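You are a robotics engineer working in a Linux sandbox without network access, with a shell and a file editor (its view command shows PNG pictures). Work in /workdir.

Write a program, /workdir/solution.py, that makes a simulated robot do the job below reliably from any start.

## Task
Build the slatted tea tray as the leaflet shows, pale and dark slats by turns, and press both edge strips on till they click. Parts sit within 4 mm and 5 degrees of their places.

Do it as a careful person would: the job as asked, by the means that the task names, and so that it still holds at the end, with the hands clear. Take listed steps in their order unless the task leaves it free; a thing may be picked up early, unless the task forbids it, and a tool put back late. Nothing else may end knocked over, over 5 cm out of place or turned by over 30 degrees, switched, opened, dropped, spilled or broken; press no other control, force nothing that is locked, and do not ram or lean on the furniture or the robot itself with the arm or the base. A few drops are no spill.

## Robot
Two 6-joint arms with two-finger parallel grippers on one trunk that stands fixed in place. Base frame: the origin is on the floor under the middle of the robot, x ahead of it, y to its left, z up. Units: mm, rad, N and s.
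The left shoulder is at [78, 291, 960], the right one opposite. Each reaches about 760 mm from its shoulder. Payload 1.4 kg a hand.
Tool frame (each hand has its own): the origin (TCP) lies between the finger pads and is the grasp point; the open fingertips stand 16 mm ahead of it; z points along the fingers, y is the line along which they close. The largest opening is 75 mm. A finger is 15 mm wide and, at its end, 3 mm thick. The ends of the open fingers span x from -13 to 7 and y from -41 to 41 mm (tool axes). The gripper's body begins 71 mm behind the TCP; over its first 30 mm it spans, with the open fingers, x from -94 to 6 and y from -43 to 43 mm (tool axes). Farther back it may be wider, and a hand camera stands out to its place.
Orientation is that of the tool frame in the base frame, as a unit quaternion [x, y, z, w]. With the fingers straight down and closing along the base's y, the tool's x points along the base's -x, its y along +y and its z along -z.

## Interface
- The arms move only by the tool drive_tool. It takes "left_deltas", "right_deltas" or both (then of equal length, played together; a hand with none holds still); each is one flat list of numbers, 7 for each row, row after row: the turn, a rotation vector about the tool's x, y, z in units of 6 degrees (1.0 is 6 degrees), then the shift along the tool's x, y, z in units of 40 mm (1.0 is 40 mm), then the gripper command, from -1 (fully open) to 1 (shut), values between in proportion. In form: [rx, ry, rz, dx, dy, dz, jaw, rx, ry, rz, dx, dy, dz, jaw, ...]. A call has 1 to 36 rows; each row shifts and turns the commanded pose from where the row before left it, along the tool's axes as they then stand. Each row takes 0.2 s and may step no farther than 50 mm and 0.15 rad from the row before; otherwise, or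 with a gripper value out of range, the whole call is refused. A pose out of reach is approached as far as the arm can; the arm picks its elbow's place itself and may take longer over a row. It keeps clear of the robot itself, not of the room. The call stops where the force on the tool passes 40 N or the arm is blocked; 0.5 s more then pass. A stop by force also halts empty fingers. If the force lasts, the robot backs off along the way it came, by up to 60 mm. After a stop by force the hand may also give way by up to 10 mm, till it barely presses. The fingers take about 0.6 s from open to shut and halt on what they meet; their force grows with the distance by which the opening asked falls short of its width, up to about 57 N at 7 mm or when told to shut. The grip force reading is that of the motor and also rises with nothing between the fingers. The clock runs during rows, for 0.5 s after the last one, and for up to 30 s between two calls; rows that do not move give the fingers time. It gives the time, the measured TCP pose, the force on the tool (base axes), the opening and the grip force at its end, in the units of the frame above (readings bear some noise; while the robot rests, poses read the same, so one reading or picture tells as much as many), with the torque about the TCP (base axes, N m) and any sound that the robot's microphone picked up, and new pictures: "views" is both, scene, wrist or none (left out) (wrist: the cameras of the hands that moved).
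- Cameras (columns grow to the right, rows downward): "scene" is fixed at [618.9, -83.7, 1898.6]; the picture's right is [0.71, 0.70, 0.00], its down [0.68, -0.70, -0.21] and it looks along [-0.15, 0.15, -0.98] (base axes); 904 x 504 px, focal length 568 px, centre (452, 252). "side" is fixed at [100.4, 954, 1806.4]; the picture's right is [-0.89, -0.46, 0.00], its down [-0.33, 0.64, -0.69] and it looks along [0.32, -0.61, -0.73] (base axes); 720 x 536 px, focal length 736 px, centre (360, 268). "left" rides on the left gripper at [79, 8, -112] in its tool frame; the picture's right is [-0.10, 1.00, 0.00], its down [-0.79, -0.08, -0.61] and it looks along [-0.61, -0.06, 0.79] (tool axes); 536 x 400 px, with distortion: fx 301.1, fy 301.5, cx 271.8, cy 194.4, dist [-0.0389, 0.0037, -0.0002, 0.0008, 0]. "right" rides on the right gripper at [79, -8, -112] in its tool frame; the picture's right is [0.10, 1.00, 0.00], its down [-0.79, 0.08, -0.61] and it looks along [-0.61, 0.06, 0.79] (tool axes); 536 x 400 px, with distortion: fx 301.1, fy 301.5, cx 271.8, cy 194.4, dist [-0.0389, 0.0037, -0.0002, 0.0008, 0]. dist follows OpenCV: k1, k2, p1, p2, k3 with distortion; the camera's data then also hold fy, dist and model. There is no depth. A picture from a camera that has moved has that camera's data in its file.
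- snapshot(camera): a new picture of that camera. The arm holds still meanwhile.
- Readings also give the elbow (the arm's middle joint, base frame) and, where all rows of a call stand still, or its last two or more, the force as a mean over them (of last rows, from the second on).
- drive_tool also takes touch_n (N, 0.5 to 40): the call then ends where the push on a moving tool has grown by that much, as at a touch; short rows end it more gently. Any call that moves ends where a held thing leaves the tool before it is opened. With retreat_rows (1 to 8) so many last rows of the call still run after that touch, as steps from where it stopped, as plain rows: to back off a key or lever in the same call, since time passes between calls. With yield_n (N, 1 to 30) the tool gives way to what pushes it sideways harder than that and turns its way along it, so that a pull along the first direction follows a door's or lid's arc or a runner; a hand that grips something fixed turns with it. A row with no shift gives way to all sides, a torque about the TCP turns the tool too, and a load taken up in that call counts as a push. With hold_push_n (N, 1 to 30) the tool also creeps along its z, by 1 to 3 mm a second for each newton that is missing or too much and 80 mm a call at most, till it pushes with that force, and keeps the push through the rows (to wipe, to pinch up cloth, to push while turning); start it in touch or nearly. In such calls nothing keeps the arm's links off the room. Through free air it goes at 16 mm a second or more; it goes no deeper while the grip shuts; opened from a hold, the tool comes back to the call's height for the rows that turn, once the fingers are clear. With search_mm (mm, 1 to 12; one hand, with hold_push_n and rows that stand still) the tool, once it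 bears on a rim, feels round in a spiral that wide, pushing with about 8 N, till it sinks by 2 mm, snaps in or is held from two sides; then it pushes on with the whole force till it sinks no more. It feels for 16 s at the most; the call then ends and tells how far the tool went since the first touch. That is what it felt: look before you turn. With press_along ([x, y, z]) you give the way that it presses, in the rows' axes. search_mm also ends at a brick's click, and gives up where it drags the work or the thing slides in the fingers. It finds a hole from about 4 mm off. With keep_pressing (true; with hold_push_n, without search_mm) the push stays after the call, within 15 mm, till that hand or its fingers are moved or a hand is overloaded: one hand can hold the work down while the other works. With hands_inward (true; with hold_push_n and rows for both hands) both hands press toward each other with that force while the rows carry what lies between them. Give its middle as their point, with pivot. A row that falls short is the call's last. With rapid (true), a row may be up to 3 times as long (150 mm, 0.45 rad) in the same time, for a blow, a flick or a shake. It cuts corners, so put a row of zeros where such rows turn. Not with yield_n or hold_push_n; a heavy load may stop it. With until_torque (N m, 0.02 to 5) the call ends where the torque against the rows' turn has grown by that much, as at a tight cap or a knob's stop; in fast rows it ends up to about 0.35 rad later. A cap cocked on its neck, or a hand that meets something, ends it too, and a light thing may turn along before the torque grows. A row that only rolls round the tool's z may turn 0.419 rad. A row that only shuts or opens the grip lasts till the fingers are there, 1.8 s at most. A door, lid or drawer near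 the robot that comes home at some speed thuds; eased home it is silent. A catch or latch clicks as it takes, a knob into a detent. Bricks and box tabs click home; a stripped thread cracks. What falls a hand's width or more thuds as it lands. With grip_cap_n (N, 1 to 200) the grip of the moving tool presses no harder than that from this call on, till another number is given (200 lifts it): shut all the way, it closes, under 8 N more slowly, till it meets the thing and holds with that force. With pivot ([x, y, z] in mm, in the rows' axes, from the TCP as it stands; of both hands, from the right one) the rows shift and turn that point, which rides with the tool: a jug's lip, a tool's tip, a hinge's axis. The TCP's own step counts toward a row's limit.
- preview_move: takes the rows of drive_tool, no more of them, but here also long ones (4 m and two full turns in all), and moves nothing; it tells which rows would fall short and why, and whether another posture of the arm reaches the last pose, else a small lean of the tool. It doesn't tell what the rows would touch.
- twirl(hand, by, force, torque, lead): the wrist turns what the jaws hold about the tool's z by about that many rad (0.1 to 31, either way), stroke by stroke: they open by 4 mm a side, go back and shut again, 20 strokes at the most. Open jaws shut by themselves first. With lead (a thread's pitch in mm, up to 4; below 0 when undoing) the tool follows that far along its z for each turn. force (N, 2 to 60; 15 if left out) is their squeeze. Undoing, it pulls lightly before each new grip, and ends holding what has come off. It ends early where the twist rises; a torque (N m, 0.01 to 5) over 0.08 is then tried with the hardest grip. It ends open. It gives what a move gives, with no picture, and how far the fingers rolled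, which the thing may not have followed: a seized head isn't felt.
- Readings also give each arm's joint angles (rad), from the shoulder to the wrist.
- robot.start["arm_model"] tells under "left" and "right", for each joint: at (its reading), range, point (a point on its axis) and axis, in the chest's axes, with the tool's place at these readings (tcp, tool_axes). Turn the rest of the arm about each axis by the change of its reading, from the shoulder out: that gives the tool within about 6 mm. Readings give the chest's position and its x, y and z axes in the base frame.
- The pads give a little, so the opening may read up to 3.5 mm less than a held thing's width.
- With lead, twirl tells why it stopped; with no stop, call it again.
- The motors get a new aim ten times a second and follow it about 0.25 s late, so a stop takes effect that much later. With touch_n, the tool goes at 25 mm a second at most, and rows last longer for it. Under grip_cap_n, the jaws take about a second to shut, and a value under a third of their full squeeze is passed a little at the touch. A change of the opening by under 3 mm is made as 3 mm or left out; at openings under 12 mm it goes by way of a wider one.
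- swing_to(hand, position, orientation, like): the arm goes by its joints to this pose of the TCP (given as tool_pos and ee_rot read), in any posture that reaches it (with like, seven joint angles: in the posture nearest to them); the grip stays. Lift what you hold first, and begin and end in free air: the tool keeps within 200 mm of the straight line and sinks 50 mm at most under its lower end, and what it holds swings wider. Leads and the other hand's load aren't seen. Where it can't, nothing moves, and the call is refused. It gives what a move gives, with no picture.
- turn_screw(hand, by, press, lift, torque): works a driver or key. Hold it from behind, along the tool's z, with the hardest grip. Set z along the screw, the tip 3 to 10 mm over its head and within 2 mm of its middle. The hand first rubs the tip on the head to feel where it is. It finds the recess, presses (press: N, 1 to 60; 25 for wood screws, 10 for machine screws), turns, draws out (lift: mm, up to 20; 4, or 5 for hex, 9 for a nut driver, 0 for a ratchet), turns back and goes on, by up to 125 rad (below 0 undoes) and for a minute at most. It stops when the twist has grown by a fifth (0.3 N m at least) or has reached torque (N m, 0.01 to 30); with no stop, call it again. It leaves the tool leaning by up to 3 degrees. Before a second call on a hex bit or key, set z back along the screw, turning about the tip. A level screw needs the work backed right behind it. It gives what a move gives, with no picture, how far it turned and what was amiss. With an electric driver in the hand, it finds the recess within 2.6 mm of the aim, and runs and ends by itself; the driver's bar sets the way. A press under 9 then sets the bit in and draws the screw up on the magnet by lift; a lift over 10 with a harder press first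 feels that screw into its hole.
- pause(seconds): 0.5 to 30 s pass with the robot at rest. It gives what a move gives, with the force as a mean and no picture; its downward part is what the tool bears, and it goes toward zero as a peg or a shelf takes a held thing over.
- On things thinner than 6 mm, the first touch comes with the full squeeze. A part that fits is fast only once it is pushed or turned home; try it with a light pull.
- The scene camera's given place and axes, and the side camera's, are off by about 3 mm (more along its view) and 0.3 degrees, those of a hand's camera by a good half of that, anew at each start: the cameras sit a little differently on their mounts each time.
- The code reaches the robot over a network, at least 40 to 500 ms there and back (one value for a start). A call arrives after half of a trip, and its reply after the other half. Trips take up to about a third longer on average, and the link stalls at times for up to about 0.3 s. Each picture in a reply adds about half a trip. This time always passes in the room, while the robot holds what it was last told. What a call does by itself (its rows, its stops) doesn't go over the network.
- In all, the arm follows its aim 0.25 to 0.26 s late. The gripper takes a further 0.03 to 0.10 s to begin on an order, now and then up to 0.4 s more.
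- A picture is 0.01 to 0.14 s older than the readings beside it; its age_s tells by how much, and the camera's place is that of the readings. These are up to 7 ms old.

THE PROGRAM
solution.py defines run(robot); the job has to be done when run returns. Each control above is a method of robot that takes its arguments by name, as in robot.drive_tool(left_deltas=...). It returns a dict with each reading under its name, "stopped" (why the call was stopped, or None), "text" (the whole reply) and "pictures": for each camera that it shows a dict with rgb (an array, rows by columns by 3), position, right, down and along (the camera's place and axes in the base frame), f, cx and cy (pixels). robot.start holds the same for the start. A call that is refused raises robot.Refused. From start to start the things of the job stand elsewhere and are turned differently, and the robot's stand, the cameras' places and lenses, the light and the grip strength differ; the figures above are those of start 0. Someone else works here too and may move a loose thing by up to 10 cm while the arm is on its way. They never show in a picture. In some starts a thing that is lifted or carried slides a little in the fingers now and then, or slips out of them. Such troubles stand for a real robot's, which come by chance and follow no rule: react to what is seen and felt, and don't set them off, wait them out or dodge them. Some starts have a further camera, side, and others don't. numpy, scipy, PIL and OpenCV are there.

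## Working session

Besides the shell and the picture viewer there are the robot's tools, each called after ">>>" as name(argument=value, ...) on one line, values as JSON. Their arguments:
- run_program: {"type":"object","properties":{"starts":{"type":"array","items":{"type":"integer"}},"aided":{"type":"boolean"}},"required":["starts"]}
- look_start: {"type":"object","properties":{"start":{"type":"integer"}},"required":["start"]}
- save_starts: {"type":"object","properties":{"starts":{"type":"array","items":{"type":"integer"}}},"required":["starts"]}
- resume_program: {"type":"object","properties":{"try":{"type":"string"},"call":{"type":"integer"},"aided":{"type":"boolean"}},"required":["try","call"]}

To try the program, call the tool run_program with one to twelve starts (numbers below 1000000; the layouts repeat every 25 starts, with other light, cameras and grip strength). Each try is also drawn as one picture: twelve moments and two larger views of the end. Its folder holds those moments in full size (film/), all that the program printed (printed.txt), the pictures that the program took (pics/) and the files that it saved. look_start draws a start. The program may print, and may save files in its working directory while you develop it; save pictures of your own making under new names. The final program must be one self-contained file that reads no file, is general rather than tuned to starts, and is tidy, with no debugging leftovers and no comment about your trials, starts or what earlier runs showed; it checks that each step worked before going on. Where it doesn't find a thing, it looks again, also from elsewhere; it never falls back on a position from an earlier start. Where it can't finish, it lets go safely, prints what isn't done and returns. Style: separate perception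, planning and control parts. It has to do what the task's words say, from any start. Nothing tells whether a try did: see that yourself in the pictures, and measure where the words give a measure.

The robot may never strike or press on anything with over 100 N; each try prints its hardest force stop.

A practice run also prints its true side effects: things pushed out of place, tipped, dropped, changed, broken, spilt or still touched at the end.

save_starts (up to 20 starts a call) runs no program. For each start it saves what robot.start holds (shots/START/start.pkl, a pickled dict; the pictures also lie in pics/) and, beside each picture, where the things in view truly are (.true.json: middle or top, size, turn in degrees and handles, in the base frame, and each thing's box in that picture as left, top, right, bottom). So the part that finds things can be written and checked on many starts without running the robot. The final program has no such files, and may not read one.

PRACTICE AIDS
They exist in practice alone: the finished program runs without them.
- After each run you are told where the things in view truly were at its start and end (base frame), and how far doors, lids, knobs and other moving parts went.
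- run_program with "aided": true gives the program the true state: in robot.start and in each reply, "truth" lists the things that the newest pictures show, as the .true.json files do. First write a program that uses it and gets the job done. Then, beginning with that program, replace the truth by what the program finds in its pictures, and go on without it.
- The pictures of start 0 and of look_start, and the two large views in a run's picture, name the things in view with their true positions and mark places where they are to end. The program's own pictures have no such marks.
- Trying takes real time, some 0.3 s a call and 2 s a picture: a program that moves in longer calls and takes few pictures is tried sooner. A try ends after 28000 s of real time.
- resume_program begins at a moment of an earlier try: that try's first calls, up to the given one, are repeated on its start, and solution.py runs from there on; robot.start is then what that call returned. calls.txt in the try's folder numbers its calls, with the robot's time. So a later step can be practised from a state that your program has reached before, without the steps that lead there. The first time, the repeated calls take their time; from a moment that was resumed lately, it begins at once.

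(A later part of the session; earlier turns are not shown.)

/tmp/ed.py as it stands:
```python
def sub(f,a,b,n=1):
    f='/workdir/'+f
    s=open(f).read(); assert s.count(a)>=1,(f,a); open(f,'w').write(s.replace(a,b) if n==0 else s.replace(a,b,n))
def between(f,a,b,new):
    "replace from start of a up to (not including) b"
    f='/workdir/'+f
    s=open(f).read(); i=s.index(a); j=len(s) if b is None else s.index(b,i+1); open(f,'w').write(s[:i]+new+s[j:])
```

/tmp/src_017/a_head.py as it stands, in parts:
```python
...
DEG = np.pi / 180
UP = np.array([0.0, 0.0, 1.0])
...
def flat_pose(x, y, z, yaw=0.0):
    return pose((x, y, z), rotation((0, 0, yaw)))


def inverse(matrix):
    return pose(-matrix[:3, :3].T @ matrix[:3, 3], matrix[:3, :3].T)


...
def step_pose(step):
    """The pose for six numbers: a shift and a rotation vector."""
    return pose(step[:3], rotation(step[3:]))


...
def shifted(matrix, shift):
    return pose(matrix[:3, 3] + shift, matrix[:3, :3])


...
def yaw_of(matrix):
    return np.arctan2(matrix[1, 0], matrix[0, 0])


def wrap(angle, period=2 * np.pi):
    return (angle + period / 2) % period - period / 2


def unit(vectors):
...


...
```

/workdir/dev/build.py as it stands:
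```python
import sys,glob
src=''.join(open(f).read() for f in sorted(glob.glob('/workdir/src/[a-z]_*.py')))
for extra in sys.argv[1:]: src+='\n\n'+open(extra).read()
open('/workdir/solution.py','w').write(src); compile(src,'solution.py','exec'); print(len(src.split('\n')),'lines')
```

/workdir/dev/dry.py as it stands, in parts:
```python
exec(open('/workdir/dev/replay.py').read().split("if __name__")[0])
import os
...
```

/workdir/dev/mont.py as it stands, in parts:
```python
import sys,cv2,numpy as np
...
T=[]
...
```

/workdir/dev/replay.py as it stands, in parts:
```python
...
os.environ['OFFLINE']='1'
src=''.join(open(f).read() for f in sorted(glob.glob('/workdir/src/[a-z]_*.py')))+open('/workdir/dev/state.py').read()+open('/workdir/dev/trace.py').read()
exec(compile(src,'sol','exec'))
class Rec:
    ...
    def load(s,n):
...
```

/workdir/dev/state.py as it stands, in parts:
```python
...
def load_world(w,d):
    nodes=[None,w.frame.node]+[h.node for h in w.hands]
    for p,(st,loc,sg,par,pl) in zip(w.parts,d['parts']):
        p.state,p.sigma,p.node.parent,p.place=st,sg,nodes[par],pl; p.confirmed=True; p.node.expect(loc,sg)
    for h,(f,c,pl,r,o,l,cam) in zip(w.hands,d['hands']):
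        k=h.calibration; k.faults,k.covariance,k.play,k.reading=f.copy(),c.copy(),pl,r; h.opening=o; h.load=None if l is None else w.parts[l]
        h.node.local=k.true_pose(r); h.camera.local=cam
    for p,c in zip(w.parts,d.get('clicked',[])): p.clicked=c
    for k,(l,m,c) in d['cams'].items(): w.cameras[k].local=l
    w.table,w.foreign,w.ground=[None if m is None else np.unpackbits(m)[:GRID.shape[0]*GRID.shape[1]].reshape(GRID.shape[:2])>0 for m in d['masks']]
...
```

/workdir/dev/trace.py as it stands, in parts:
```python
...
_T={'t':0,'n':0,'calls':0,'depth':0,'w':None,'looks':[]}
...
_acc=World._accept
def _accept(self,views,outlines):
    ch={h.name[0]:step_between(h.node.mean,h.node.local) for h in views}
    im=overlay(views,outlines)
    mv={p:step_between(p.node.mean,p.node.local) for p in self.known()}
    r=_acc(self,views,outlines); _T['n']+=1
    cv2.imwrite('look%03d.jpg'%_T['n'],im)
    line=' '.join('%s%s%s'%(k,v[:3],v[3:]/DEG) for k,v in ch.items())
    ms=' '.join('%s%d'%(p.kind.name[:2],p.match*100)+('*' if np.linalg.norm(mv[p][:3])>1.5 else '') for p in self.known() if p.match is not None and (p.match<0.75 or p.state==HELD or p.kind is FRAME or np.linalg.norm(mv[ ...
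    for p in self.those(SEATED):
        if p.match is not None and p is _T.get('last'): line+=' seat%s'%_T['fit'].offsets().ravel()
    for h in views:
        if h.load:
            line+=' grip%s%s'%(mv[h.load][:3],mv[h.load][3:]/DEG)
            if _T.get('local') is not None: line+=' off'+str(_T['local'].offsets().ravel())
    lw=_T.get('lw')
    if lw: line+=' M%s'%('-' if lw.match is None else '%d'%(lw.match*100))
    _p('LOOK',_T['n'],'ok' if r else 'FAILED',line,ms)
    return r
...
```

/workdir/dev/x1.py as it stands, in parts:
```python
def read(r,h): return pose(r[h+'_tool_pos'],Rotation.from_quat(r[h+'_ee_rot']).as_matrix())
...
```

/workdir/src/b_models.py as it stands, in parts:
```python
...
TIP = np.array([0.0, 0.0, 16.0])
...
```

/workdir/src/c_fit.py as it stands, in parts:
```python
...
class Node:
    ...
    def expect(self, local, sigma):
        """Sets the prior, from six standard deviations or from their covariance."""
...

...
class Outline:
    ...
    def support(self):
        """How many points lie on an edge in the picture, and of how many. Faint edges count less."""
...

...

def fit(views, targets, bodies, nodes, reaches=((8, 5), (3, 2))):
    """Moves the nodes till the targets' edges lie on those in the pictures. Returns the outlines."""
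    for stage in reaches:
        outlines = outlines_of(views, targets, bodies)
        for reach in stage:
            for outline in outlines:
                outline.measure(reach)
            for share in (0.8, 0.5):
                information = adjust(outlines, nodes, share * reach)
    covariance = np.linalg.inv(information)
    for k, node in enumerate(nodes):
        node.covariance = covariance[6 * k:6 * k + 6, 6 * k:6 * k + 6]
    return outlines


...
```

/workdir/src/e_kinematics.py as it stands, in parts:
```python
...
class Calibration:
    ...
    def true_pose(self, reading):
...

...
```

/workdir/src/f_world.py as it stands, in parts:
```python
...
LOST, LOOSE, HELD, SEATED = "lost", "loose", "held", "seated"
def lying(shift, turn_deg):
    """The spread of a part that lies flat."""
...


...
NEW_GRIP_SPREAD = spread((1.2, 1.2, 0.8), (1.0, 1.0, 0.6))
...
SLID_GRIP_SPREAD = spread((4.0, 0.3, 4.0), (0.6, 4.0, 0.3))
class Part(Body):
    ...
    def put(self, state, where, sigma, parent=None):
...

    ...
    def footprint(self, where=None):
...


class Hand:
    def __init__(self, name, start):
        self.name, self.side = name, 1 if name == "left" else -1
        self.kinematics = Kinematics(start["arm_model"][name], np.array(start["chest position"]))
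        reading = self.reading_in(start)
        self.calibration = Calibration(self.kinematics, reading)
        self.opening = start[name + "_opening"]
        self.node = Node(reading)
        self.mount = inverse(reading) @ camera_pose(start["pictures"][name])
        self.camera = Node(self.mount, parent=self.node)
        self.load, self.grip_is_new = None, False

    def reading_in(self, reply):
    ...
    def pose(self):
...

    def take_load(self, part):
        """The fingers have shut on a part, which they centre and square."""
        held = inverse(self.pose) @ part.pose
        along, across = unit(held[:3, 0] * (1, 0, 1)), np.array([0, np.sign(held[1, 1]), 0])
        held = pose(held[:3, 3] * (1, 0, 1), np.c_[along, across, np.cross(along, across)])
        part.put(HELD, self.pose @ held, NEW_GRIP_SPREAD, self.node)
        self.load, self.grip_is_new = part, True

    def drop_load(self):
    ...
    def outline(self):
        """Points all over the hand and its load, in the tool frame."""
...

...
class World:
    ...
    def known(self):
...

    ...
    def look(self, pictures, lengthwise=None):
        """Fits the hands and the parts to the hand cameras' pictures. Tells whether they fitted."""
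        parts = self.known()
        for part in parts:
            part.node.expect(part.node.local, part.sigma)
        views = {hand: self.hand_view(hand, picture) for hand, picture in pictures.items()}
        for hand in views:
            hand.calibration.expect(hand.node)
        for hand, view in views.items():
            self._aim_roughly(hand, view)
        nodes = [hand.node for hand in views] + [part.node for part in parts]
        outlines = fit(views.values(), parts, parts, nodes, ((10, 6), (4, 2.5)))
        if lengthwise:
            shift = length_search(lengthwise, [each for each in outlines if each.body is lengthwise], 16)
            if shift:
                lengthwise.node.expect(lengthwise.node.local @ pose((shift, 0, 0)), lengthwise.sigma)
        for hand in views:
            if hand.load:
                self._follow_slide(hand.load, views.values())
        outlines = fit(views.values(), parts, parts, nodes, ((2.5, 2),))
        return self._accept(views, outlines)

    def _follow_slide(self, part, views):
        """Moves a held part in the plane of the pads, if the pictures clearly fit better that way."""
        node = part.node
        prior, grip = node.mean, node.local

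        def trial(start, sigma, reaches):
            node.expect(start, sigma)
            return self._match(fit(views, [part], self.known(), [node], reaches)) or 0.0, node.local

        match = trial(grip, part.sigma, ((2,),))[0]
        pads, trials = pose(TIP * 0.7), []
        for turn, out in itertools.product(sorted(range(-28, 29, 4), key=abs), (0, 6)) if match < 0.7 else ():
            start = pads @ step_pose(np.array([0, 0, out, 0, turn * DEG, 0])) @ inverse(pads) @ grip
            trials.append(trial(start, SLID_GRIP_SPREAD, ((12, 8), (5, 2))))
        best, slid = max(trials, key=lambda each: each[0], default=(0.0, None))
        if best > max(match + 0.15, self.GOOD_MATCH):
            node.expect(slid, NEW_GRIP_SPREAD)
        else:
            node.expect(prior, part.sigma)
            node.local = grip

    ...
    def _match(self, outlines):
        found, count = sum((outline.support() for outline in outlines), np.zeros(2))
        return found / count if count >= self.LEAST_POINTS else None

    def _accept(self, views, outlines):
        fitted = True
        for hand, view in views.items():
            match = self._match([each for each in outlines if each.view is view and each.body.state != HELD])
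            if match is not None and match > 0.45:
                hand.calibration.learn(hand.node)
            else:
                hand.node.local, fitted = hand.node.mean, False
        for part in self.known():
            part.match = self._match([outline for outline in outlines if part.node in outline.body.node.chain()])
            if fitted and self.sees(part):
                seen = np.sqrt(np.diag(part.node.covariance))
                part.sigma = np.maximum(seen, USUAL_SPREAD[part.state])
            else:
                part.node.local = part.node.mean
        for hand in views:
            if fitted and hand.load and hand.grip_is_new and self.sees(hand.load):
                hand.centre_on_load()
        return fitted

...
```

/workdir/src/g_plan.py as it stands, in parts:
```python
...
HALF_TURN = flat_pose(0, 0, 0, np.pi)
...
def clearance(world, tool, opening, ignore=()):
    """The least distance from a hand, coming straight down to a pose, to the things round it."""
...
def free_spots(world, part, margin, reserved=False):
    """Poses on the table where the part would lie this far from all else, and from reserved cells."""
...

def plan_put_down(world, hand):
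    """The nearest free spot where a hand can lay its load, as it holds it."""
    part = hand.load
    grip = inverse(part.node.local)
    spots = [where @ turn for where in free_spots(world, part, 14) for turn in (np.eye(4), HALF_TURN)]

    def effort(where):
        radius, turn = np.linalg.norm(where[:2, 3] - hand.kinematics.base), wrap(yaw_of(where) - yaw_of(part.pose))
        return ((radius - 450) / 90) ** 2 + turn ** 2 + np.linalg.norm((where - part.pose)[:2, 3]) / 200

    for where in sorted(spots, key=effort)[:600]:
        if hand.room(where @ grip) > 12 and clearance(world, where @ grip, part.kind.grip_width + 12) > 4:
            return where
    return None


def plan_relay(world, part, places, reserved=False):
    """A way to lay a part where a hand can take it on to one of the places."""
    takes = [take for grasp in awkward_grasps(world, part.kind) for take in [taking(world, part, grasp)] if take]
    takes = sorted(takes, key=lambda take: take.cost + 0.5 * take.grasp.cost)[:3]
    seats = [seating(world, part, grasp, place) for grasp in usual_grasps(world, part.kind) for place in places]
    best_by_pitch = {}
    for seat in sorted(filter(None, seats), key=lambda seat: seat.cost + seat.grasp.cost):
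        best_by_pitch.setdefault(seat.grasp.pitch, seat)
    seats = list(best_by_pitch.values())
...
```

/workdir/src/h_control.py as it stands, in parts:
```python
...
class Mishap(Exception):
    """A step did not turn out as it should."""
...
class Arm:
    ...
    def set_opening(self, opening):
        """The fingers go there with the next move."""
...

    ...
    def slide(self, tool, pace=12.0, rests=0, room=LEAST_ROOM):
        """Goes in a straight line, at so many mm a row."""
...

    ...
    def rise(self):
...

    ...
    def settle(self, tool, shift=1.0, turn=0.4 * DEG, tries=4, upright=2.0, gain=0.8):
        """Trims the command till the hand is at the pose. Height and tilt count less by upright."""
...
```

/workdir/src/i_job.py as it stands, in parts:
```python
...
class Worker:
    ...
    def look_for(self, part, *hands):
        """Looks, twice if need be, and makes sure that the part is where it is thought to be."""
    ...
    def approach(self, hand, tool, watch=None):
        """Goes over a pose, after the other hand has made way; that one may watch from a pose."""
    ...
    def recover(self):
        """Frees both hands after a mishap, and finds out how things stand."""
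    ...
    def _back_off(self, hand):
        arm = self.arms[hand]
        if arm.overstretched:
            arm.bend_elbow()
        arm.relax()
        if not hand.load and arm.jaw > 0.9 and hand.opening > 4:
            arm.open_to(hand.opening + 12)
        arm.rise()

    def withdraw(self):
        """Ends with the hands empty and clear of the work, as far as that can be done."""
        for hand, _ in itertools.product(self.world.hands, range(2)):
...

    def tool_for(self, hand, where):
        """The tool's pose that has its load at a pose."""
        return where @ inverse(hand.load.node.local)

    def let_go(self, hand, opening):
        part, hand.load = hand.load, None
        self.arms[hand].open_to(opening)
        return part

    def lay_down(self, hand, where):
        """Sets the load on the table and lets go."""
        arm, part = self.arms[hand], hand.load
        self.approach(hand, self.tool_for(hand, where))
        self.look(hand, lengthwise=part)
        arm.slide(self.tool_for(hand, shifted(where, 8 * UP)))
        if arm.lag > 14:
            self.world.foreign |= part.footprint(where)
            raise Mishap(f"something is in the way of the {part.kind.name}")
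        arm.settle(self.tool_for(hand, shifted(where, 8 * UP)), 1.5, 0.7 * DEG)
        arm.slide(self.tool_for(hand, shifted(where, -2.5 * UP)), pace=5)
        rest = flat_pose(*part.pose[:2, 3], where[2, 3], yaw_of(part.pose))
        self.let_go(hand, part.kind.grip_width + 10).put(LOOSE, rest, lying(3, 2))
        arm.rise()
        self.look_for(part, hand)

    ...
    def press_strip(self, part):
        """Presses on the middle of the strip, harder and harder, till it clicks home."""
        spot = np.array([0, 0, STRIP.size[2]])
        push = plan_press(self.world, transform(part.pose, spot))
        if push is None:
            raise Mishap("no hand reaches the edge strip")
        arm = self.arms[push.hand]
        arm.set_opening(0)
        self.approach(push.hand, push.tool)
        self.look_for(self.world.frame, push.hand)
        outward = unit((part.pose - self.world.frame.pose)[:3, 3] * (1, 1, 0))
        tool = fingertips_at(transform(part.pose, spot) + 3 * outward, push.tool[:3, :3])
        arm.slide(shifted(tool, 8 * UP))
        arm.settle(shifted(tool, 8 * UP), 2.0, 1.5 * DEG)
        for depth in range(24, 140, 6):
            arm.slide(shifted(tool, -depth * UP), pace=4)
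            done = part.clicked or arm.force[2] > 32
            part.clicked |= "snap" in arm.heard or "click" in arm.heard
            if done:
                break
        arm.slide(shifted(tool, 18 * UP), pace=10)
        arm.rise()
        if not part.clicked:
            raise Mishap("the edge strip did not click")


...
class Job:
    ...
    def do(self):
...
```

```bash
cd /workdir && n=$(grep -n "MISHAP right arm: out of reach" runs/033_start48/trace.txt | head -1 | cut -d: -f1); sed -n "$((n-18)),$((n+14))p" runs/033_start48/trace.txt | cut -c1-520; echo; n=$(grep -n "MISHAP right arm: stopped" runs/033_start39/trace.txt | head -1 | cut -d: -f1); sed -n "$((n-16)),$((n+10))p" runs/033_start39/trace.txt | cut -c1-230
```

```text
 712.1 #420   . r [424.3  83.7 804.3] e [0.3 1.4 4.6] [ 0.5 -0.7  0.1] F [-0.4 -0.4  0.3] o31.9 
 713.5 #421   . r [421.7  80.9 834.8] e [-1.9 -1.1 -5.9] [-0.6  0.2 -0.1] F [-2.  -1.9 -1.3] o31.9 
 713.5 #423   LOOK 78 ok r[ 0.2  0.  -0.1][-0.  -0.1 -0. ] l[-0. -0. -0.][0. 0. 0.] seat[ 0.1 -0.4 -0.3  0.1 -0.1 -0.4] M88 fr89
 713.5 #423  carry_out dark slat(727.7 -185.6 739.9|-28.5) right off46 p47 open42 ->(382.0 -122.0 740.0|-15.0) plNone c0.9/0.0
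 719.0 #424   . r [ 676.3 -157.3  847. ] e [-1.3  2.5  4.1] [-0.  -0.4  0.4] F [-0.9 -0.2  1.7] o42.0 
 719.0 #425   LOOK 79 ok r[1.6 0.2 0.3][-0.   0.3 -0. ] M100 
 721.3 #426   . r [ 680.7 -157.4  783.9] e [0.6 2.1 6.7] [ 0.1 -0.4  0.4] F [-0.3  0.   1.2] o42.0 
 721.3 #427   LOOK 80 ok r[-0.5  0.4 -0.2][-0.   0.4  0. ] M100 
 722.2 #428   . r [ 679.1 -159.9  774.6] e [-0.3  1.4  3.1] [ 0.1 -0.3  0.2] F [10.3  5.  -0.8] o42.0 
 723.4 #429   . r [ 679.5 -160.1  760.8] e [0.1 1.2 5.3] [ 0.3 -0.6  0.3] F [-0.3  0.6  1.8] o42.0 
 724.5 #430   . r [ 679.4 -160.2  754.4] e [0.3 1.6 8. ] [ 0.2 -0.6  0.2] F [-13.9  -4.9   4.5] o42.0 
 724.5 #430   tool right [ 0.   0.  -0.6]
 725.3 #431   . r [ 679.3 -159.8  755.4] e [0.4 1.7 4.8] [ 0.2 -0.7  0.3] F [-3.8 -2.2 -0.9] o42.0 
 726.6 #432   . r [ 678.9 -160.2  755.2] e [0.2 1.2 4.4] [ 0.1 -0.4  0.2] F [-2.3 -0.2  0.6] o22.9 
 732.0 #433   . r [ 329.6 -109.5  839.6] e [-0.  -0.8 -2.6] [-0.2  0.3  0.3] F [ 1.3  1.5 -0.3] o22.9 
 732.0 #434   SLID [ -3.    0.3 -20.8] [-0.2 18.2 -0.1] 0.3s
 732.0 #434   LOOK 81 ok r[-0.8  0.6  1.1][ 0.1 -0.2  0.2] grip[-0.1  0.   0. ][0.1 0.  0. ] M- fr88
 734.2 #435    TEXT t: 734.2 | right_tool_pos: [322.5, -95.8, 825.5] | right_joint angles: [0.962, 0.227, 0.0, 2.438, 0.024, 2.409, 1.021] | right hand out of reach, approached as far as the arm can: row 4 (row 4: the arm would meet the robot's body; short by 14.0 mm and 0.052 rad) | right joints allow a turn about the tool's z of: [1.047, 0.0]
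 734.2 #435    MISHAP right arm: out of reach
 734.2 #435  recover
 735.0 #436   . l [279.8 319.4 930.6] e [-1.4 -0.4  0.3] [-0.1  0.3  0. ] F [-2.3 -2.4 -2.4] o75.0 
 735.7 #437   . l [279.5 318.9 930.6] e [-0.3 -0.9  0.1] [ 0.  -0.  -0.2] F [4.1 2.8 1.3] o75.0 
 736.5 #438   . r [ 327.6 -109.3  820.1] e [-0.1  0.  -0.1] [0. 0. 0.] F [ 0.3 -0.6  1.9] o22.9 
 738.0 #439   . r [ 326.5 -110.2  867.8] e [-0.6 -0.4 -5. ] [-0.5  0.2  0.1] F [ 1.2 -0.3 -1.3] o22.9 
 738.0 #439   put_down right
 738.0 #439    MISHAP there is no room to lay the dark slat down
 738.0 #439  recover
 739.6 #440   . l [279.7 319.2 930.6] e [0.3 0.6 0. ] [ 0.  -0.1  0.2] F [ 1.2 -0.4 -0.4] o75.0 
 740.4 #441   . l [279.7 319.2 930.6] e [-0. -0.  0.] [-0.  0. -0.] F [ 0.6  0.9 -1.3] o75.0 
 741.1 #442   . r [ 326.7 -110.   867.4] e [ 0.1  0.3 -0.8] [-0.1 -0.1 -0.1] F [-1.9 -5.7  0. ] o22.9 
 741.9 #443   . r [ 325.7 -111.9  868.9] e [-0.9 -1.8 -4.5] [-0.7  0.3  0. ] F [-0.2 -4.6 -1.1] o22.9 
 741.9 #443   put_down right
 741.9 #443    MISHAP there is no room to lay the dark slat down

1176.7 #667   . r [507.    2.7 836.6] e [-2.2 -1.8  0.2] [0.3 0.2 0.3] F [-3.5 -5.  -0.9] o0.0 
1179.5 #668   . r [508.2   4.4 828.3] e [-0.9 -0.6 24.3] [ 0.9 -0.6  0.4] F [-1.  -1.   7.5] o0.0 
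1180.8 #669   . r [508.2   4.9 827.8] e [-1.  -0.2 29.6] [ 0.9 -0.7  0.4] F [-0.7 -0.3  9.9] o0.0 
1182.1 #670   . r [508.1   4.7 827.4] e [-1.  -0.5 35.3] [ 1.  -0.8  0.4] F [ 1.9  2.1 12.1] o0.0 
1183.5 #671   . r [508.2   4.6 826.9] e [-0.8 -0.8 40.9] [ 1.  -0.9  0.4] F [-2.7 -1.7 13. ] o0.0 
1184.8 #672   . r [508.3   4.8 826.5] e [-0.9 -0.6 46.5] [ 1.2 -1.1  0.4] F [-4.3 -3.3 13.1] o0.0 
1186.1 #673   . r [510.7   7.3 826.1] e [ 1.6  1.7 52.3] [ 1.6 -1.8  0.5] F [-4.9 -4.3 14.1] o0.0 
1187.5 #674   . r [512.9   8.7 826.1] e [ 4.2  2.5 58.4] [ 2.2 -2.4  0.5] F [ 3.3  2.9 17.3] o0.0 
1188.9 #675   . r [513.    8.8 825.5] e [ 3.5  3.6 63.7] [ 2.  -2.5  0.5] F [-3.3 -2.3 18.5] o0.0 
1190.3 #676   . r [513.    9.4 825.1] e [ 3.8  3.6 69.5] [ 2.1 -2.6  0.4] F [ 1.6 -0.1 19.9] o0.0 
1191.6 #677   . r [512.7   9.  824.4] e [ 3.8  2.9 74.9] [ 2.2 -2.7  0.3] F [-6.5 -5.  21.6] o0.0 
1192.9 #678   . r [512.9   9.1 824.1] e [ 4.   2.8 80.4] [ 2.1 -2.7  0.3] F [-4.6 -3.  23.6] o0.0 
1194.2 #679   . r [512.8   9.2 823.4] e [ 3.5  3.2 85.8] [ 2.1 -2.7  0.3] F [-7.6 -6.3 24.1] o0.0 
1195.6 #680   . r [512.9   9.2 822.3] e [ 3.8  2.8 90.6] [ 2.1 -2.7  0.3] F [-10.   -6.   25.8] o0.0  HEARD snap
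1196.9 #681   . r [521.2  15.  822.4] e [12.3  8.5 97.2] [ 3.4 -4.4  0.4] F [-8.4 -6.4 23.1] o0.0 
1197.8 #682    TEXT t: 1197.8 | right_tool_pos: [551.1, 39.2, 804.3] | right_joint angles: [0.613, 1.091, 0.0, 0.93, 0.534, 1.597, -0.002] | right joints allow a turn about the tool's z of: [2.094, -2.094] | stops so far: 1, the h
1197.8 #682    MISHAP right arm: stopped in row 1 (right hand): the force on the tool passed its limit at 40 N (the readings are from after the stop); the commanded pose is now the measured one
1197.8 #682  recover
1198.7 #683   . l [165.8 515.9 982.8] e [-4.4 -2.3 -2.9] [-0.2 -0.1  0. ] F [ 0.  -2.7 -0.6] o38.2 
1199.7 #684   . l [160.8 513.7 979.7] e [-4.8 -2.5 -3. ] [-0.2  0.  -0.2] F [2.  1.  1.5] o38.2 
1200.6 #685   . r [546.6  23.2 794. ] e [-0.1  0.   0.1] [0. 0. 0.] F [ 2.6  0.8 -1.8] o0.0 
1202.3 #686   . r [538.9  22.1 840.4] e [-8.1  0.1 -2.9] [-0.6  2.   0.5] F [ 0.8  0.3 -0.7] o0.0 
1202.3 #686   survey
1210.2 #687    . r [ 183.6 -523.8 1006.3] e [ 6.  -3.2 15.9] [-0.1  1.7  1.1] F [ 0.5 -1.4  0.8] o0.0 
1210.2 #689    SURVEY frame(433.0 5.2 740.3|-89.1) seated seated seated seated seated seated seated seated seated seated seated seated
```

```bash
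cd /workdir && cat > /tmp/ps.py <<'EOF'
import glob,re,numpy as np
np.set_printoptions(precision=1,suppress=True,linewidth=200)
for d in sorted(glob.glob('/workdir/runs/03[23]*')+glob.glob('/workdir/runs/019*')):
    L=open(d+'/trace.txt').read().split('\n')
    for i,l in enumerate(L):
        if ' press_strip' in l:
            rows=[]
            for m in L[i+1:]:
                if re.search('carry_out|press_strip|recover',m): break
                g=re.search(r'\. ([lr]) \[(.*?)\] e \[(.*?)\] \[(.*?)\] F \[(.*?)\]',m)
                if g:
                    v=[np.array(x.split(),float) for x in g.groups()[1:]]
                    if v[1][2]>12: rows.append((g[1],v,'snap' in m))
            if not rows: continue
            h=rows[0][0]; base=np.array([60,300 if h=='l' else -300]); p0=rows[0][1][0]; out=(p0[:2]-base); r=np.linalg.norm(out); out/=r
            k=[j for j,x in enumerate(rows) if x[2]]
            if not k: print(d[-11:],'nosnap'); continue
            s=rows[k[0]][1]; e=rows[-1][1]
            print(d[-11:],h,'r%d'%r,'snaps',len(k),'depth %d F %.0f Frad %.0f'%(s[1][2],s[4-1][2],np.mean([x[1][3][:2]@out for x in rows[-3:]])),'drift',(s[0]-p0)[:2]@out//0.1/10,(e[0]-p0)[:2]@out//0.1/10,'rot',e[2],'dz',np.array([x[1][0][2] for x in rows[max(k[0]-2,0):]])-p0[2])
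EOF
python3 /tmp/ps.py; python3 dev/mont.py /tmp/m.png 2 0.7 runs/033_start48/look080.jpg runs/033_start48/look081.jpg
```

```text
019_start25 l r343 snaps 1 depth 38 F 22 Frad -3 drift 0.0 0.2 rot [-0.9 -0.6 -0.1] dz [-0.9 -1.4 -2.5 -2.9]
019_start25 l r481 snaps 1 depth 66 F 22 Frad -2 drift -0.3 -0.1 rot [-1.3 -1.4 -0.3] dz [-3.3 -3.8 -4.9 -5.3]
019_start27 l r374 snaps 1 depth 38 F 21 Frad -1 drift -0.1 -0.2 rot [-0.5 -0.5 -0. ] dz [-0.3 -0.8 -2.  -2.2]
019_start27 l r507 snaps 1 depth 79 F 24 Frad -6 drift 0.4 0.2 rot [-0.9 -1.4 -0.2] dz [-2.  -2.3 -3.3 -3.9]
019_start45 l r368 snaps 1 depth 43 F 21 Frad -1 drift -0.2 -0.3 rot [-0.7 -0.2 -0.1] dz [-0.5 -0.8 -1.9 -2.4]
019_start45 l r504 snaps 1 depth 84 F 26 Frad -5 drift 0.0 -0.2 rot [-1.  -1.3 -0.2] dz [-2.9 -3.  -4.1 -4.6]
019_start47 l r376 snaps 1 depth 40 F 20 Frad -2 drift 0.1 0.1 rot [-0.5 -0.4 -0. ] dz [-0.3 -0.7 -1.8 -2. ]
019_start47 l r509 snaps 1 depth 74 F 23 Frad -4 drift -0.7 -0.6 rot [ 0.3 -2.4  0.4] dz [-1.9 -2.3 -3.3 -3.5]
032_start38 l r409 snaps 1 depth 54 F 22 Frad -4 drift 0.1 0.1 rot [-0.8 -0.5 -0.2] dz [-0.4 -0.6 -1.6 -1.8]
032_start38 r r533 snaps 1 depth 73 F 24 Frad -5 drift 0.0 0.0 rot [-0.2 -2.  -0.2] dz [-2.2 -2.8 -3.9 -4.2]
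032_start40 l r382 snaps 1 depth 39 F 18 Frad -0 drift -0.1 -0.2 rot [-0.7 -0.4  0.2] dz [-0.2 -0.6 -1.7 -2.1]
032_start40 l r510 snaps 1 depth 81 F 24 Frad -6 drift 0.1 0.1 rot [ 0.9 -2.1  0.3] dz [-2.4 -2.5 -3.6 -3.8]
032_start41 l r380 snaps 1 depth 41 F 20 Frad -2 drift -0.5 -0.5 rot [-0.6 -0.1 -0.3] dz [-0.4 -0.7 -1.7 -2. ]
032_start41 l r509 snaps 1 depth 78 F 23 Frad -4 drift 0.0 0.3 rot [-0.8 -1.4 -0.1] dz [-3.  -2.9 -4.2 -4.5]
032_start44 l r366 snaps 1 depth 42 F 22 Frad -2 drift 0.1 0.1 rot [ 0.1 -0.5  0.2] dz [-0.2 -0.5 -1.6 -1.9]
032_start44 l r500 snaps 1 depth 75 F 24 Frad -4 drift 0.0 0.1 rot [-0.7 -1.3  0.1] dz [-2.3 -2.4 -3.6 -3.9]
032_start46 l r381 snaps 1 depth 48 F 22 Frad -2 drift 0.0 0.0 rot [-0.6 -0.6 -0.4] dz [-0.7 -1.2 -2.  -2.3]
032_start46 l r508 snaps 1 depth 75 F 24 Frad -6 drift -0.4 -0.3 rot [-0.8 -1.4 -0.1] dz [-1.9 -2.  -3.3 -3.4]
032_start48 l r362 snaps 1 depth 37 F 20 Frad -1 drift -0.2 -0.3 rot [-0.6 -0.2 -0.3] dz [ 0.  -0.4 -1.2 -1.4]
032_start48 l r496 snaps 1 depth 79 F 24 Frad -6 drift 0.2 0.3 rot [ 0.  -1.9  0.1] dz [-2.1 -2.8 -3.7 -3.9]
033_start26 l r414 snaps 1 depth 47 F 21 Frad 0 drift 0.0 0.0 rot [-1.  -0.5 -0.1] dz [-0.8 -0.9 -2.1 -2.5]
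033_start26 r r533 snaps 1 depth 85 F 25 Frad -7 drift 3.9 4.0 rot [ 1.2 -1.8  0.1] dz [-3.2 -3.4 -4.5 -4.8]
033_start28 l r492 snaps 1 depth 78 F 26 Frad -5 drift 0.3 0.3 rot [-0.6 -1.6 -0.2] dz [-4.  -4.5 -5.6 -6.2]
033_start28 l r359 snaps 1 depth 38 F 21 Frad -3 drift 0.4 0.2 rot [-0.5 -0.4  0.1] dz [-0.3 -0.9 -2.5 -3. ]
033_start29 l r478 snaps 1 depth 69 F 23 Frad -3 drift 0.2 0.1 rot [-0.5 -1.4  0. ] dz [-2.8 -3.1 -4.1 -4.4]
033_start29 l r333 snaps 1 depth 34 F 23 Frad -1 drift 0.3 0.2 rot [-0.4 -0.3  0.1] dz [ 0.  -0.5 -1.6 -1.9]
033_start30 l r474 snaps 1 depth 62 F 21 Frad -2 drift -0.2 0.1 rot [-0.4 -1.8  0.6] dz [-2.3 -2.6 -3.8 -4.2]
033_start30 l r334 snaps 1 depth 32 F 21 Frad -2 drift -0.5 -0.5 rot [ 0.3 -0.6  0.5] dz [ 0.  -0.8 -1.9 -2.4]
033_start31 l r387 snaps 1 depth 44 F 23 Frad -1 drift 0.0 0.0 rot [-0.5  0.   0.2] dz [-1.2 -1.3 -2.5 -2.8]
033_start31 l r510 snaps 1 depth 80 F 26 Frad -6 drift 0.1 0.2 rot [-0.6 -0.3  0.1] dz [-4.2 -4.3 -5.6 -5.7]
033_start39 l r415 snaps 1 depth 55 F 23 Frad -3 drift -0.4 -0.5 rot [-0.8 -0.7 -0.1] dz [-0.7 -0.9 -2.  -2.1]
033_start39 r r541 snaps 1 depth 90 F 26 Frad -11 drift 6.5 16.7 rot [ 3.4 -4.4  0.4] dz [-4.2 -4.9 -6.  -5.9]
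033_start43 l r334 snaps 1 depth 33 F 20 Frad -3 drift -0.4 -0.3 rot [-0.6  0.1  0. ] dz [ 0.  -0.5 -1.8 -2.2]
033_start43 l r479 snaps 1 depth 68 F 23 Frad -3 drift -0.3 -0.3 rot [-0.7 -1.4 -0. ] dz [-2.7 -3.  -4.5 -4.8]
```

View /tmp/m.png

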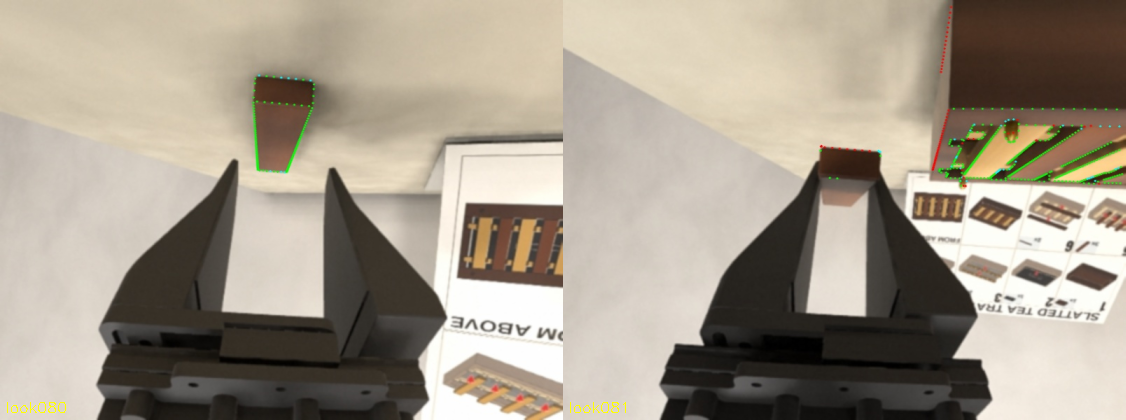

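```bash
cd /workdir && cat > /tmp/e1.py <<'EOF'
import sys; sys.path.insert(0,'/workdir/dev')
from ed import *
# world
sub('src/f_world.py','''        self.load, self.grip_is_new = None, False
''','''        self.load, self.first_grip, self.grip_is_new = None, None, False
''')
sub('src/f_world.py','''        self.load, self.grip_is_new = part, True
''','''        self.load, self.first_grip, self.grip_is_new = part, inverse(held), True

    def laying(self, where):
        """The tool's pose that lays the load at a pose. If it has tilted in the fingers, the table rights it."""
        tool = where @ self.first_grip
        return shifted(tool, (where - tool @ self.load.node.local)[:3, 3] * (1, 1, 0))
''')
sub('src/f_world.py','''        parts = self.known()
        for part in parts:
            part.node.expect(part.node.local, part.sigma)
''','''        parts = self.known()
        before = {part: part.node.local for part in parts}
        for part in parts:
            part.node.expect(part.node.local, part.sigma)
''')
sub('src/f_world.py','return self._accept(views, outlines)','return self._accept(views, outlines, before)')
sub('src/f_world.py','''    def _accept(self, views, outlines):
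''','''    def _accept(self, views, outlines, before):
        """Keeps what fitted well; the other parts go back to where they were thought to be before."""
''')
sub('src/f_world.py','''                part.node.local = part.node.mean
''','''                part.node.local = before[part]
''')
between('src/f_world.py','        def trial(start, sigma, reaches):','            node.expect(slid, NEW_GRIP_SPREAD)','''        def trial(start, sigma, reaches):
            node.expect(start, sigma)
            outlines = fit(views, [part], self.known(), [node], reaches)
            return self._match(outlines) or 0.0, support_of(outlines)[0], node.local

        match, found, _ = trial(grip, part.sigma, ((2,),))
        pads, trials = pose(TIP * 0.7), []
        for turn, out in itertools.product(sorted(range(-28, 29, 4), key=abs), (0, 6)) if match < 0.7 else ():
            start = pads @ step_pose(np.array([0, 0, out, 0, turn * DEG, 0])) @ inverse(pads) @ grip
            trials.append(trial(start, SLID_GRIP_SPREAD, ((12, 8), (5, 2))))
        trials = [each for each in trials if each[1] > found]
        best, _, slid = max(trials, key=lambda each: each[0], default=(0.0, 0.0, None))
        if best > max(match + 0.15, self.GOOD_MATCH):
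''')
sub('src/f_world.py','''        found, count = sum((outline.support() for outline in outlines), np.zeros(2))
''','''        found, count = support_of(outlines)
''')
sub('src/c_fit.py','''def fit(views, targets,''','''def support_of(outlines):
    return sum((outline.support() for outline in outlines), np.zeros(2))


def fit(views, targets,''')
# planning
between('src/g_plan.py','def plan_put_down(world, hand):','def plan_relay(','''def plan_put_down(world, hand):
    """The nearest free spot where a hand can lay its load, as it holds it."""
    part = hand.load

    def effort(where):
        radius, turn = np.linalg.norm(where[:2, 3] - hand.kinematics.base), wrap(yaw_of(where) - yaw_of(part.pose))
        return ((radius - 450) / 90) ** 2 + turn ** 2 + np.linalg.norm((where - part.pose)[:2, 3]) / 200

    for margin, room, clear in ((14, 12, 4), (6, 5, 0)):
        spots = [where @ turn for where in free_spots(world, part, margin) for turn in (np.eye(4), HALF_TURN)]
        for where in sorted(spots, key=effort)[:600]:
            tool = hand.laying(where)
            if hand.room(tool) > room and clearance(world, tool, part.kind.grip_width + 12) > clear:
                return where
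    return None


''')
# job
between('src/i_job.py','    def tool_for(self, hand, where):','    def let_go(','')
between('src/i_job.py','        self.approach(hand, self.tool_for(hand, where))','        arm.rise()\n        self.look_for(part, hand)\n\n    def carry_out','''        self.approach(hand, hand.laying(where))
        self.look(hand, lengthwise=part)
        tool = hand.laying(where)
        arm.slide(shifted(tool, 8 * UP))
        if arm.lag > 20:
            self.world.foreign |= part.footprint(where)
            raise Mishap(f"something is in the way of the {part.kind.name}")
        arm.settle(shifted(tool, 8 * UP), 1.5, 0.7 * DEG, upright=4)
        arm.trim[2] = max(arm.trim[2], -9)
        arm.slide(shifted(tool, -2.5 * UP), pace=5)
        rest = flat_pose(*part.pose[:2, 3], where[2, 3], yaw_of(part.pose))
        self.let_go(hand, part.kind.grip_width + 10).put(LOOSE, rest, lying(3, 2))
''')
between('src/i_job.py','        for depth in range(24, 140, 6):','        arm.slide(shifted(tool, 18 * UP), pace=10)','''        # The soft arm pushes outward as well as down, so the command is drawn in as it sinks.
        way = -UP - 0.13 * unit(np.r_[tool[:2, 3] - hand.kinematics.base, 0])
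        arm.slide(shifted(tool, 18 * way), pace=4)
        touched, drift = hand.pose, np.zeros(3)
        for depth in range(24, 140, 6):
            arm.slide(shifted(tool, depth * way - 2 * drift), pace=4)
            part.clicked = "snap" in arm.heard or "click" in arm.heard
            drift = (hand.pose - touched)[:3, 3] * (1, 1, 0)
            if part.clicked or arm.force[2] > 32 or np.linalg.norm(drift) > 6:
                break
''')
sub('src/i_job.py','''        arm = self.arms[push.hand]
        arm.set_opening(0)
        self.approach(push.hand, push.tool)
        self.look_for(self.world.frame, push.hand)
''','''        hand, arm = push.hand, self.arms[push.hand]
        arm.set_opening(0)
        self.approach(hand, push.tool)
        self.look_for(self.world.frame, hand)
''')
sub('dev/trace.py','def _accept(self,views,outlines):','def _accept(self,views,outlines,before):')
sub('dev/trace.py','r=_acc(self,views,outlines);','r=_acc(self,views,outlines,before);')
sub('dev/state.py',"h.node.local=k.true_pose(r); h.camera.local=cam","h.node.local=k.true_pose(r); h.camera.local=cam; h.first_grip=None if l is None else inverse(h.load.node.local)")
EOF
python3 /tmp/e1.py; python3 dev/build.py; python3 dev/lint.py; cat dev/replay.py | cut -c1-200
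```

```text
2300 lines
unused ['_', '__len__', 'run']
undefined []
long []
# replay.py run [look numbers...]: re-fits recorded looks with the present code; overlays in /tmp/rp/
import sys,glob,pickle,os
os.environ['OFFLINE']='1'
src=''.join(open(f).read() for f in sorted(glob.glob('/workdir/src/[a-z]_*.py')))+open('/workdir/dev/state.py').read()+open('/workdir/dev/trace.py').read()
exec(compile(src,'sol','exec'))
class Rec:
    def __init__(s,run):
        s.dir=glob.glob('/workdir/runs/%s*'%run)[0]
        s.start,s.looks,s.end=pickle.load(open(s.dir+'/looks.pkl','rb')); s.pics=None
        s.worker=Worker(type('R',(),{'start':s.start})); s.w=s.worker.world
    def load(s,n):
        if s.pics is None:
            s.pics={}
            for f in glob.glob(s.dir+'/pics/*.png'):
                s.pics[int(cv2.imread(f).sum())]=f
        d,pics,lw=s.looks[n-1]; w=s.w; load_world(w,d)
        return {h:dict(pics[h.name],rgb=cv2.imread(s.pics[pics[h.name]['rgb']])[...,::-1].copy()) for h in w.hands if h.name in pics},None if lw is None else w.parts[lw]
if __name__=='__main__':
    r=Rec(sys.argv[1]); os.makedirs('/tmp/rp',exist_ok=True); os.chdir('/tmp/rp')
    for n in map(int,sys.argv[2:]) if sys.argv[2:] else range(1,len(r.looks)+1):
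        _T['n']=n-1; r.w.look(*r.load(n))
```

```bash
cd /workdir && cat > /tmp/sl.py <<'EOF'
exec(open('/workdir/dev/replay.py').read().split("if __name__")[0])
import re
from multiprocessing import Pool
out=[]
def _p(*a): out.append(' '.join(map(str,a)))
os.makedirs('/tmp/rp',exist_ok=True); os.chdir('/tmp/rp')
def one(d):
    L=open(d+'/trace.txt').read().split('\n'); res=[]; r=None
    for i,l in enumerate(L):
        if 'SLID' in l:
            v=[float(x) for x in re.findall(r'-?\d+\.\d*',l.split('SLID')[1])[:6]]
            if max(map(abs,v))<2.5: continue
            m=next(x for x in L[i:] if 'LOOK' in x); n=int(m.split('LOOK ')[1].split()[0])
            r=r or Rec(d.split('/')[-1]); out.clear(); _T['n']=n-1; _T['local']=None
            r.w.look(*r.load(n))
            new=[re.sub(r' +',' ',x)[:45] for x in out if 'SLID' in x]
            res.append('%s %d old %s %s | new %s %s'%(d[-11:],n,re.sub(r' +',' ',l.split('SLID')[1])[:38],re.findall(r' M\S+',m),new,re.findall(r' M\S+',out[-1])))
    return res
with Pool(2) as p:
    for res in p.map(one,sorted(glob.glob('/workdir/runs/03[23]*')+glob.glob('/workdir/runs/019*')),1):
        for x in res: print(x)
EOF
OMP_NUM_THREADS=1 python3 /tmp/sl.py
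```

```text
019_start25 25 old  [ -0.2 -0.1 -10.2] [-0.3 -0.8 -0.2] 2 [' M93'] | new ['SLID [ -0.2 -0.1 -10.2] [-0.3 -0.8 -0.2] 1.8s'] [' M95']
019_start27 9 old  [ 1.2 1.7 -3.2] [-0.3 -2.1 -0.2] 0.5s [' M100'] | new ['SLID [ 1.2 1.7 -3.2] [-0.3 -2.1 -0.2] 0.4s'] [' M100']
019_start32 79 old  [-0.9 0.2 0.1] [0.1 5.5 0.2] 1.2s [' M78'] | new ['SLID [-0.8 0.2 0.1] [0.1 5.4 0.1] 1.1s'] [' M78']
019_start42 35 old  [-0.7 0.3 -9.4] [ 0.3 0.5 -0. ] 1.8s [' M91'] | new ['SLID [-0.7 0.3 -9.4] [ 0.3 0.5 -0. ] 1.8s'] [' M93']
019_start42 61 old  [-0.2 0.1 0.7] [-0.2 4.7 0.1] 1.2s [' M82'] | new ['SLID [-5.3 0.1 1.7] [-0.1 3.5 0. ] 1.1s'] [' M80']
019_start42 78 old  [-0.6 0.1 0. ] [0. 4.6 0.2] 1.1s [' M91'] | new ['SLID [-0.6 0.1 0. ] [0. 4.6 0.2] 1.0s'] [' M91']
019_start47 62 old  [0. 0.1 1.7] [0.2 4.4 0. ] 1.1s [' M81'] | new ['SLID [0. 0.1 1.7] [0.2 4.4 0. ] 1.1s'] [' M82']
032_start39 9 old  [ 0.9 0.9 -3.5] [-0.2 2.8 -0. ] 2.1s [' M93'] | new ['SLID [ 0.9 0.9 -3.5] [-0.2 2.8 -0. ] 0.4s'] [' M93']
032_start39 26 old  [-16.6 0.2 0. ] [ 0.5 -4. -0.6] 4.0s [' M95'] | new ['SLID [-16.6 0.2 0. ] [ 0.5 -4. -0.6] 1.1s'] [' M95']
032_start39 29 old  [ 4.7 -0.2 1. ] [-0.8 5.2 -0.5] 2.9s [' M86'] | new ['SLID [ 4.7 -0.2 1. ] [-0.8 5.2 -0.5] 0.3s'] [' M86']
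032_start39 30 old  [-3.1 0.9 2.5] [-0.4 17.6 0.2] 1.3s [' M81'] | new ['SLID [-3.1 0.9 2.5] [-0.4 17.6 0.2] 0.3s'] [' M81']
032_start39 31 old  [-3.5 -0.1 2.7] [ 0. 19.6 0.2] 0.7s [' M65'] | new ['SLID [-3.5 -0.1 2.7] [ 0. 19.6 0.2] 0.3s'] [' M65']
032_start40 76 old  [3.4 0.4 8.2] [ 0.3 -6.3 -0.1] 0.3s [' M91'] | new ['SLID [3.4 0.4 8.2] [ 0.3 -6.3 -0.1] 0.3s'] [' M91']
032_start44 9 old  [ 1. -0.4 -4.6] [-0. 0.6 0.1] 1.8s [' M95'] | new ['SLID [ 1. -0.4 -4.6] [-0. 0.6 0.1] 0.4s'] [' M95']
032_start48 77 old  [-1.4 0.1 0.7] [0. 5.7 0.1] 1.5s [' M80'] | new ['SLID [-1.4 0.1 0.7] [0. 5.7 0.1] 1.0s'] [' M80']
033_start29 9 old  [ 1.3 1.1 -3.4] [-0.2 -1.8 -0.3] 0.9s [' M100'] | new ['SLID [ 1.3 1.1 -3.4] [-0.2 -1.8 -0.3] 0.4s'] [' M100']
033_start30 72 old  [5.2 0.4 2.4] [ 0. -5. -0.1] 0.3s [' M80'] | new [] [' M60']
033_start31 9 old  [ 1. 1.4 -3.2] [-0.3 0.5 -0.3] 2.3s [' M100'] | new ['SLID [ 1. 1.4 -3.2] [-0.3 0.5 -0.3] 0.4s'] [' M100']
033_start31 44 old  [2.6 0. 1.2] [-0.2 -1.1 -0.1] 3.4s [' M70'] | new ['SLID [2.6 0. 1.2] [-0.2 -1.1 -0.1] 1.8s'] [' M70']
033_start48 81 old  [ -3. 0.3 -20.8] [-0.2 18.2 -0.1] 0.3 [' M-'] | new ['SLID [ -3. 0.3 -20.8] [-0.2 18.2 -0.1] 0.3s'] [' M-']
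```

```bash
cd /workdir && cat > /tmp/x.py <<'EOF'
def go(job):
    w=job.worker; w.calibrated=True
    w.recover()
    job.do()
EOF
python3 dev/mkres.py 033_start48 81 /tmp/x.py
```

```text
2462 lines
```

>>> resume_program(try="033_start48", call=435)

```text
start 48: the program ran to its end; ended at 970 s after 162 calls; force stops 0; side effects: none; picture: runs/034_start48/film.png
truly, at the start (base frame, mm): tea tray frame middle [568.0, 89.0, 775.0], turned -98.0 degrees; drip pan middle [576.0, 436.0, 751.0], turned 2.0 degrees; notched bearer middle [565.0, 330.0, 750.0], turned -179.0 degrees; notched bearer middle [548.0, 289.0, 750.0], turned 0.0 degrees; pale slat middle [349.0, -174.0, 746.0], turned -104.0 degrees; dark slat middle [558.0, -205.0, 746.0], turned -86.0 degrees; pale slat middle [410.0, -203.0, 746.0], turned -91.0 degrees; dark slat middle [607.0, -177.0, 746.0], turned -91.0 degrees; pale slat middle [464.0, -180.0, 746.0], turned -88.0 degrees; dark slat middle [725.0, -179.0, 746.0], turned -28.0 degrees; pale slat middle [507.0, -180.0, 746.0], turned -91.0 degrees; edge strip middle [349.0, 167.0, 746.0], turned -92.0 degrees; edge strip middle [408.0, 111.0, 746.0], turned -89.0 degrees
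truly, at the end (base frame, mm): tea tray frame middle [425.0, 90.0, 775.0], turned -89.0 degrees; drip pan middle [427.0, 91.0, 763.0], turned -89.0 degrees; notched bearer middle [386.0, 89.0, 786.0], turned 91.0 degrees; notched bearer middle [466.0, 90.0, 786.0], turned -89.0 degrees; pale slat middle [424.0, 52.0, 794.0], turned -179.0 degrees; dark slat middle [425.0, 16.0, 794.0], turned 1.0 degrees; pale slat middle [425.0, -21.0, 794.0], turned -179.0 degrees; dark slat middle [425.0, 90.0, 794.0], turned -179.0 degrees; pale slat middle [424.0, 127.0, 794.0], turned -179.0 degrees; dark slat middle [424.0, 164.0, 794.0], turned 0.0 degrees; pale slat middle [423.0, 200.0, 794.0], turned -179.0 degrees; edge strip middle [349.0, 89.0, 807.0], turned -89.0 degrees; edge strip middle [501.0, 91.0, 807.0], turned -89.0 degrees; short upright middle [457.0, 580.0, 790.0], turned -90.0 degrees; short upright middle [457.0, 640.0, 790.0], turned -90.0 degrees; short upright middle [457.0, 700.0, 790.0], turned -90.0 degrees
The tray is built.
```

```bash
cd /workdir && python3 dev/build.py && python3 dev/lint.py; wc -l solution.py; ls src dev
```

```text
2300 lines
unused ['_', '__len__', 'run']
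undefined []
long []
2299 solution.py
dev:
b
base.py
build.py
crop.py
dry.py
ed.py
err1.py
explore_head.py
fing.py
geo1.pkl
geo1.py
geo2.pkl
geo2.py
kin0.py
lay.py
lib.py
lint.py
mkres.py
mont.py
replay.py
shapefit.py
show.sh
state.py
summ.py
test_survey.py
top.py
tour.pkl
tour.py
tourfit.py
trace.py
x1.py
x_fric.py
x_press.py
x_survey.py
zoom.py

src:
a_head.py
b_models.py
c_fit.py
d_survey.py
e_kinematics.py
f_world.py
g_plan.py
h_control.py
i_job.py
```

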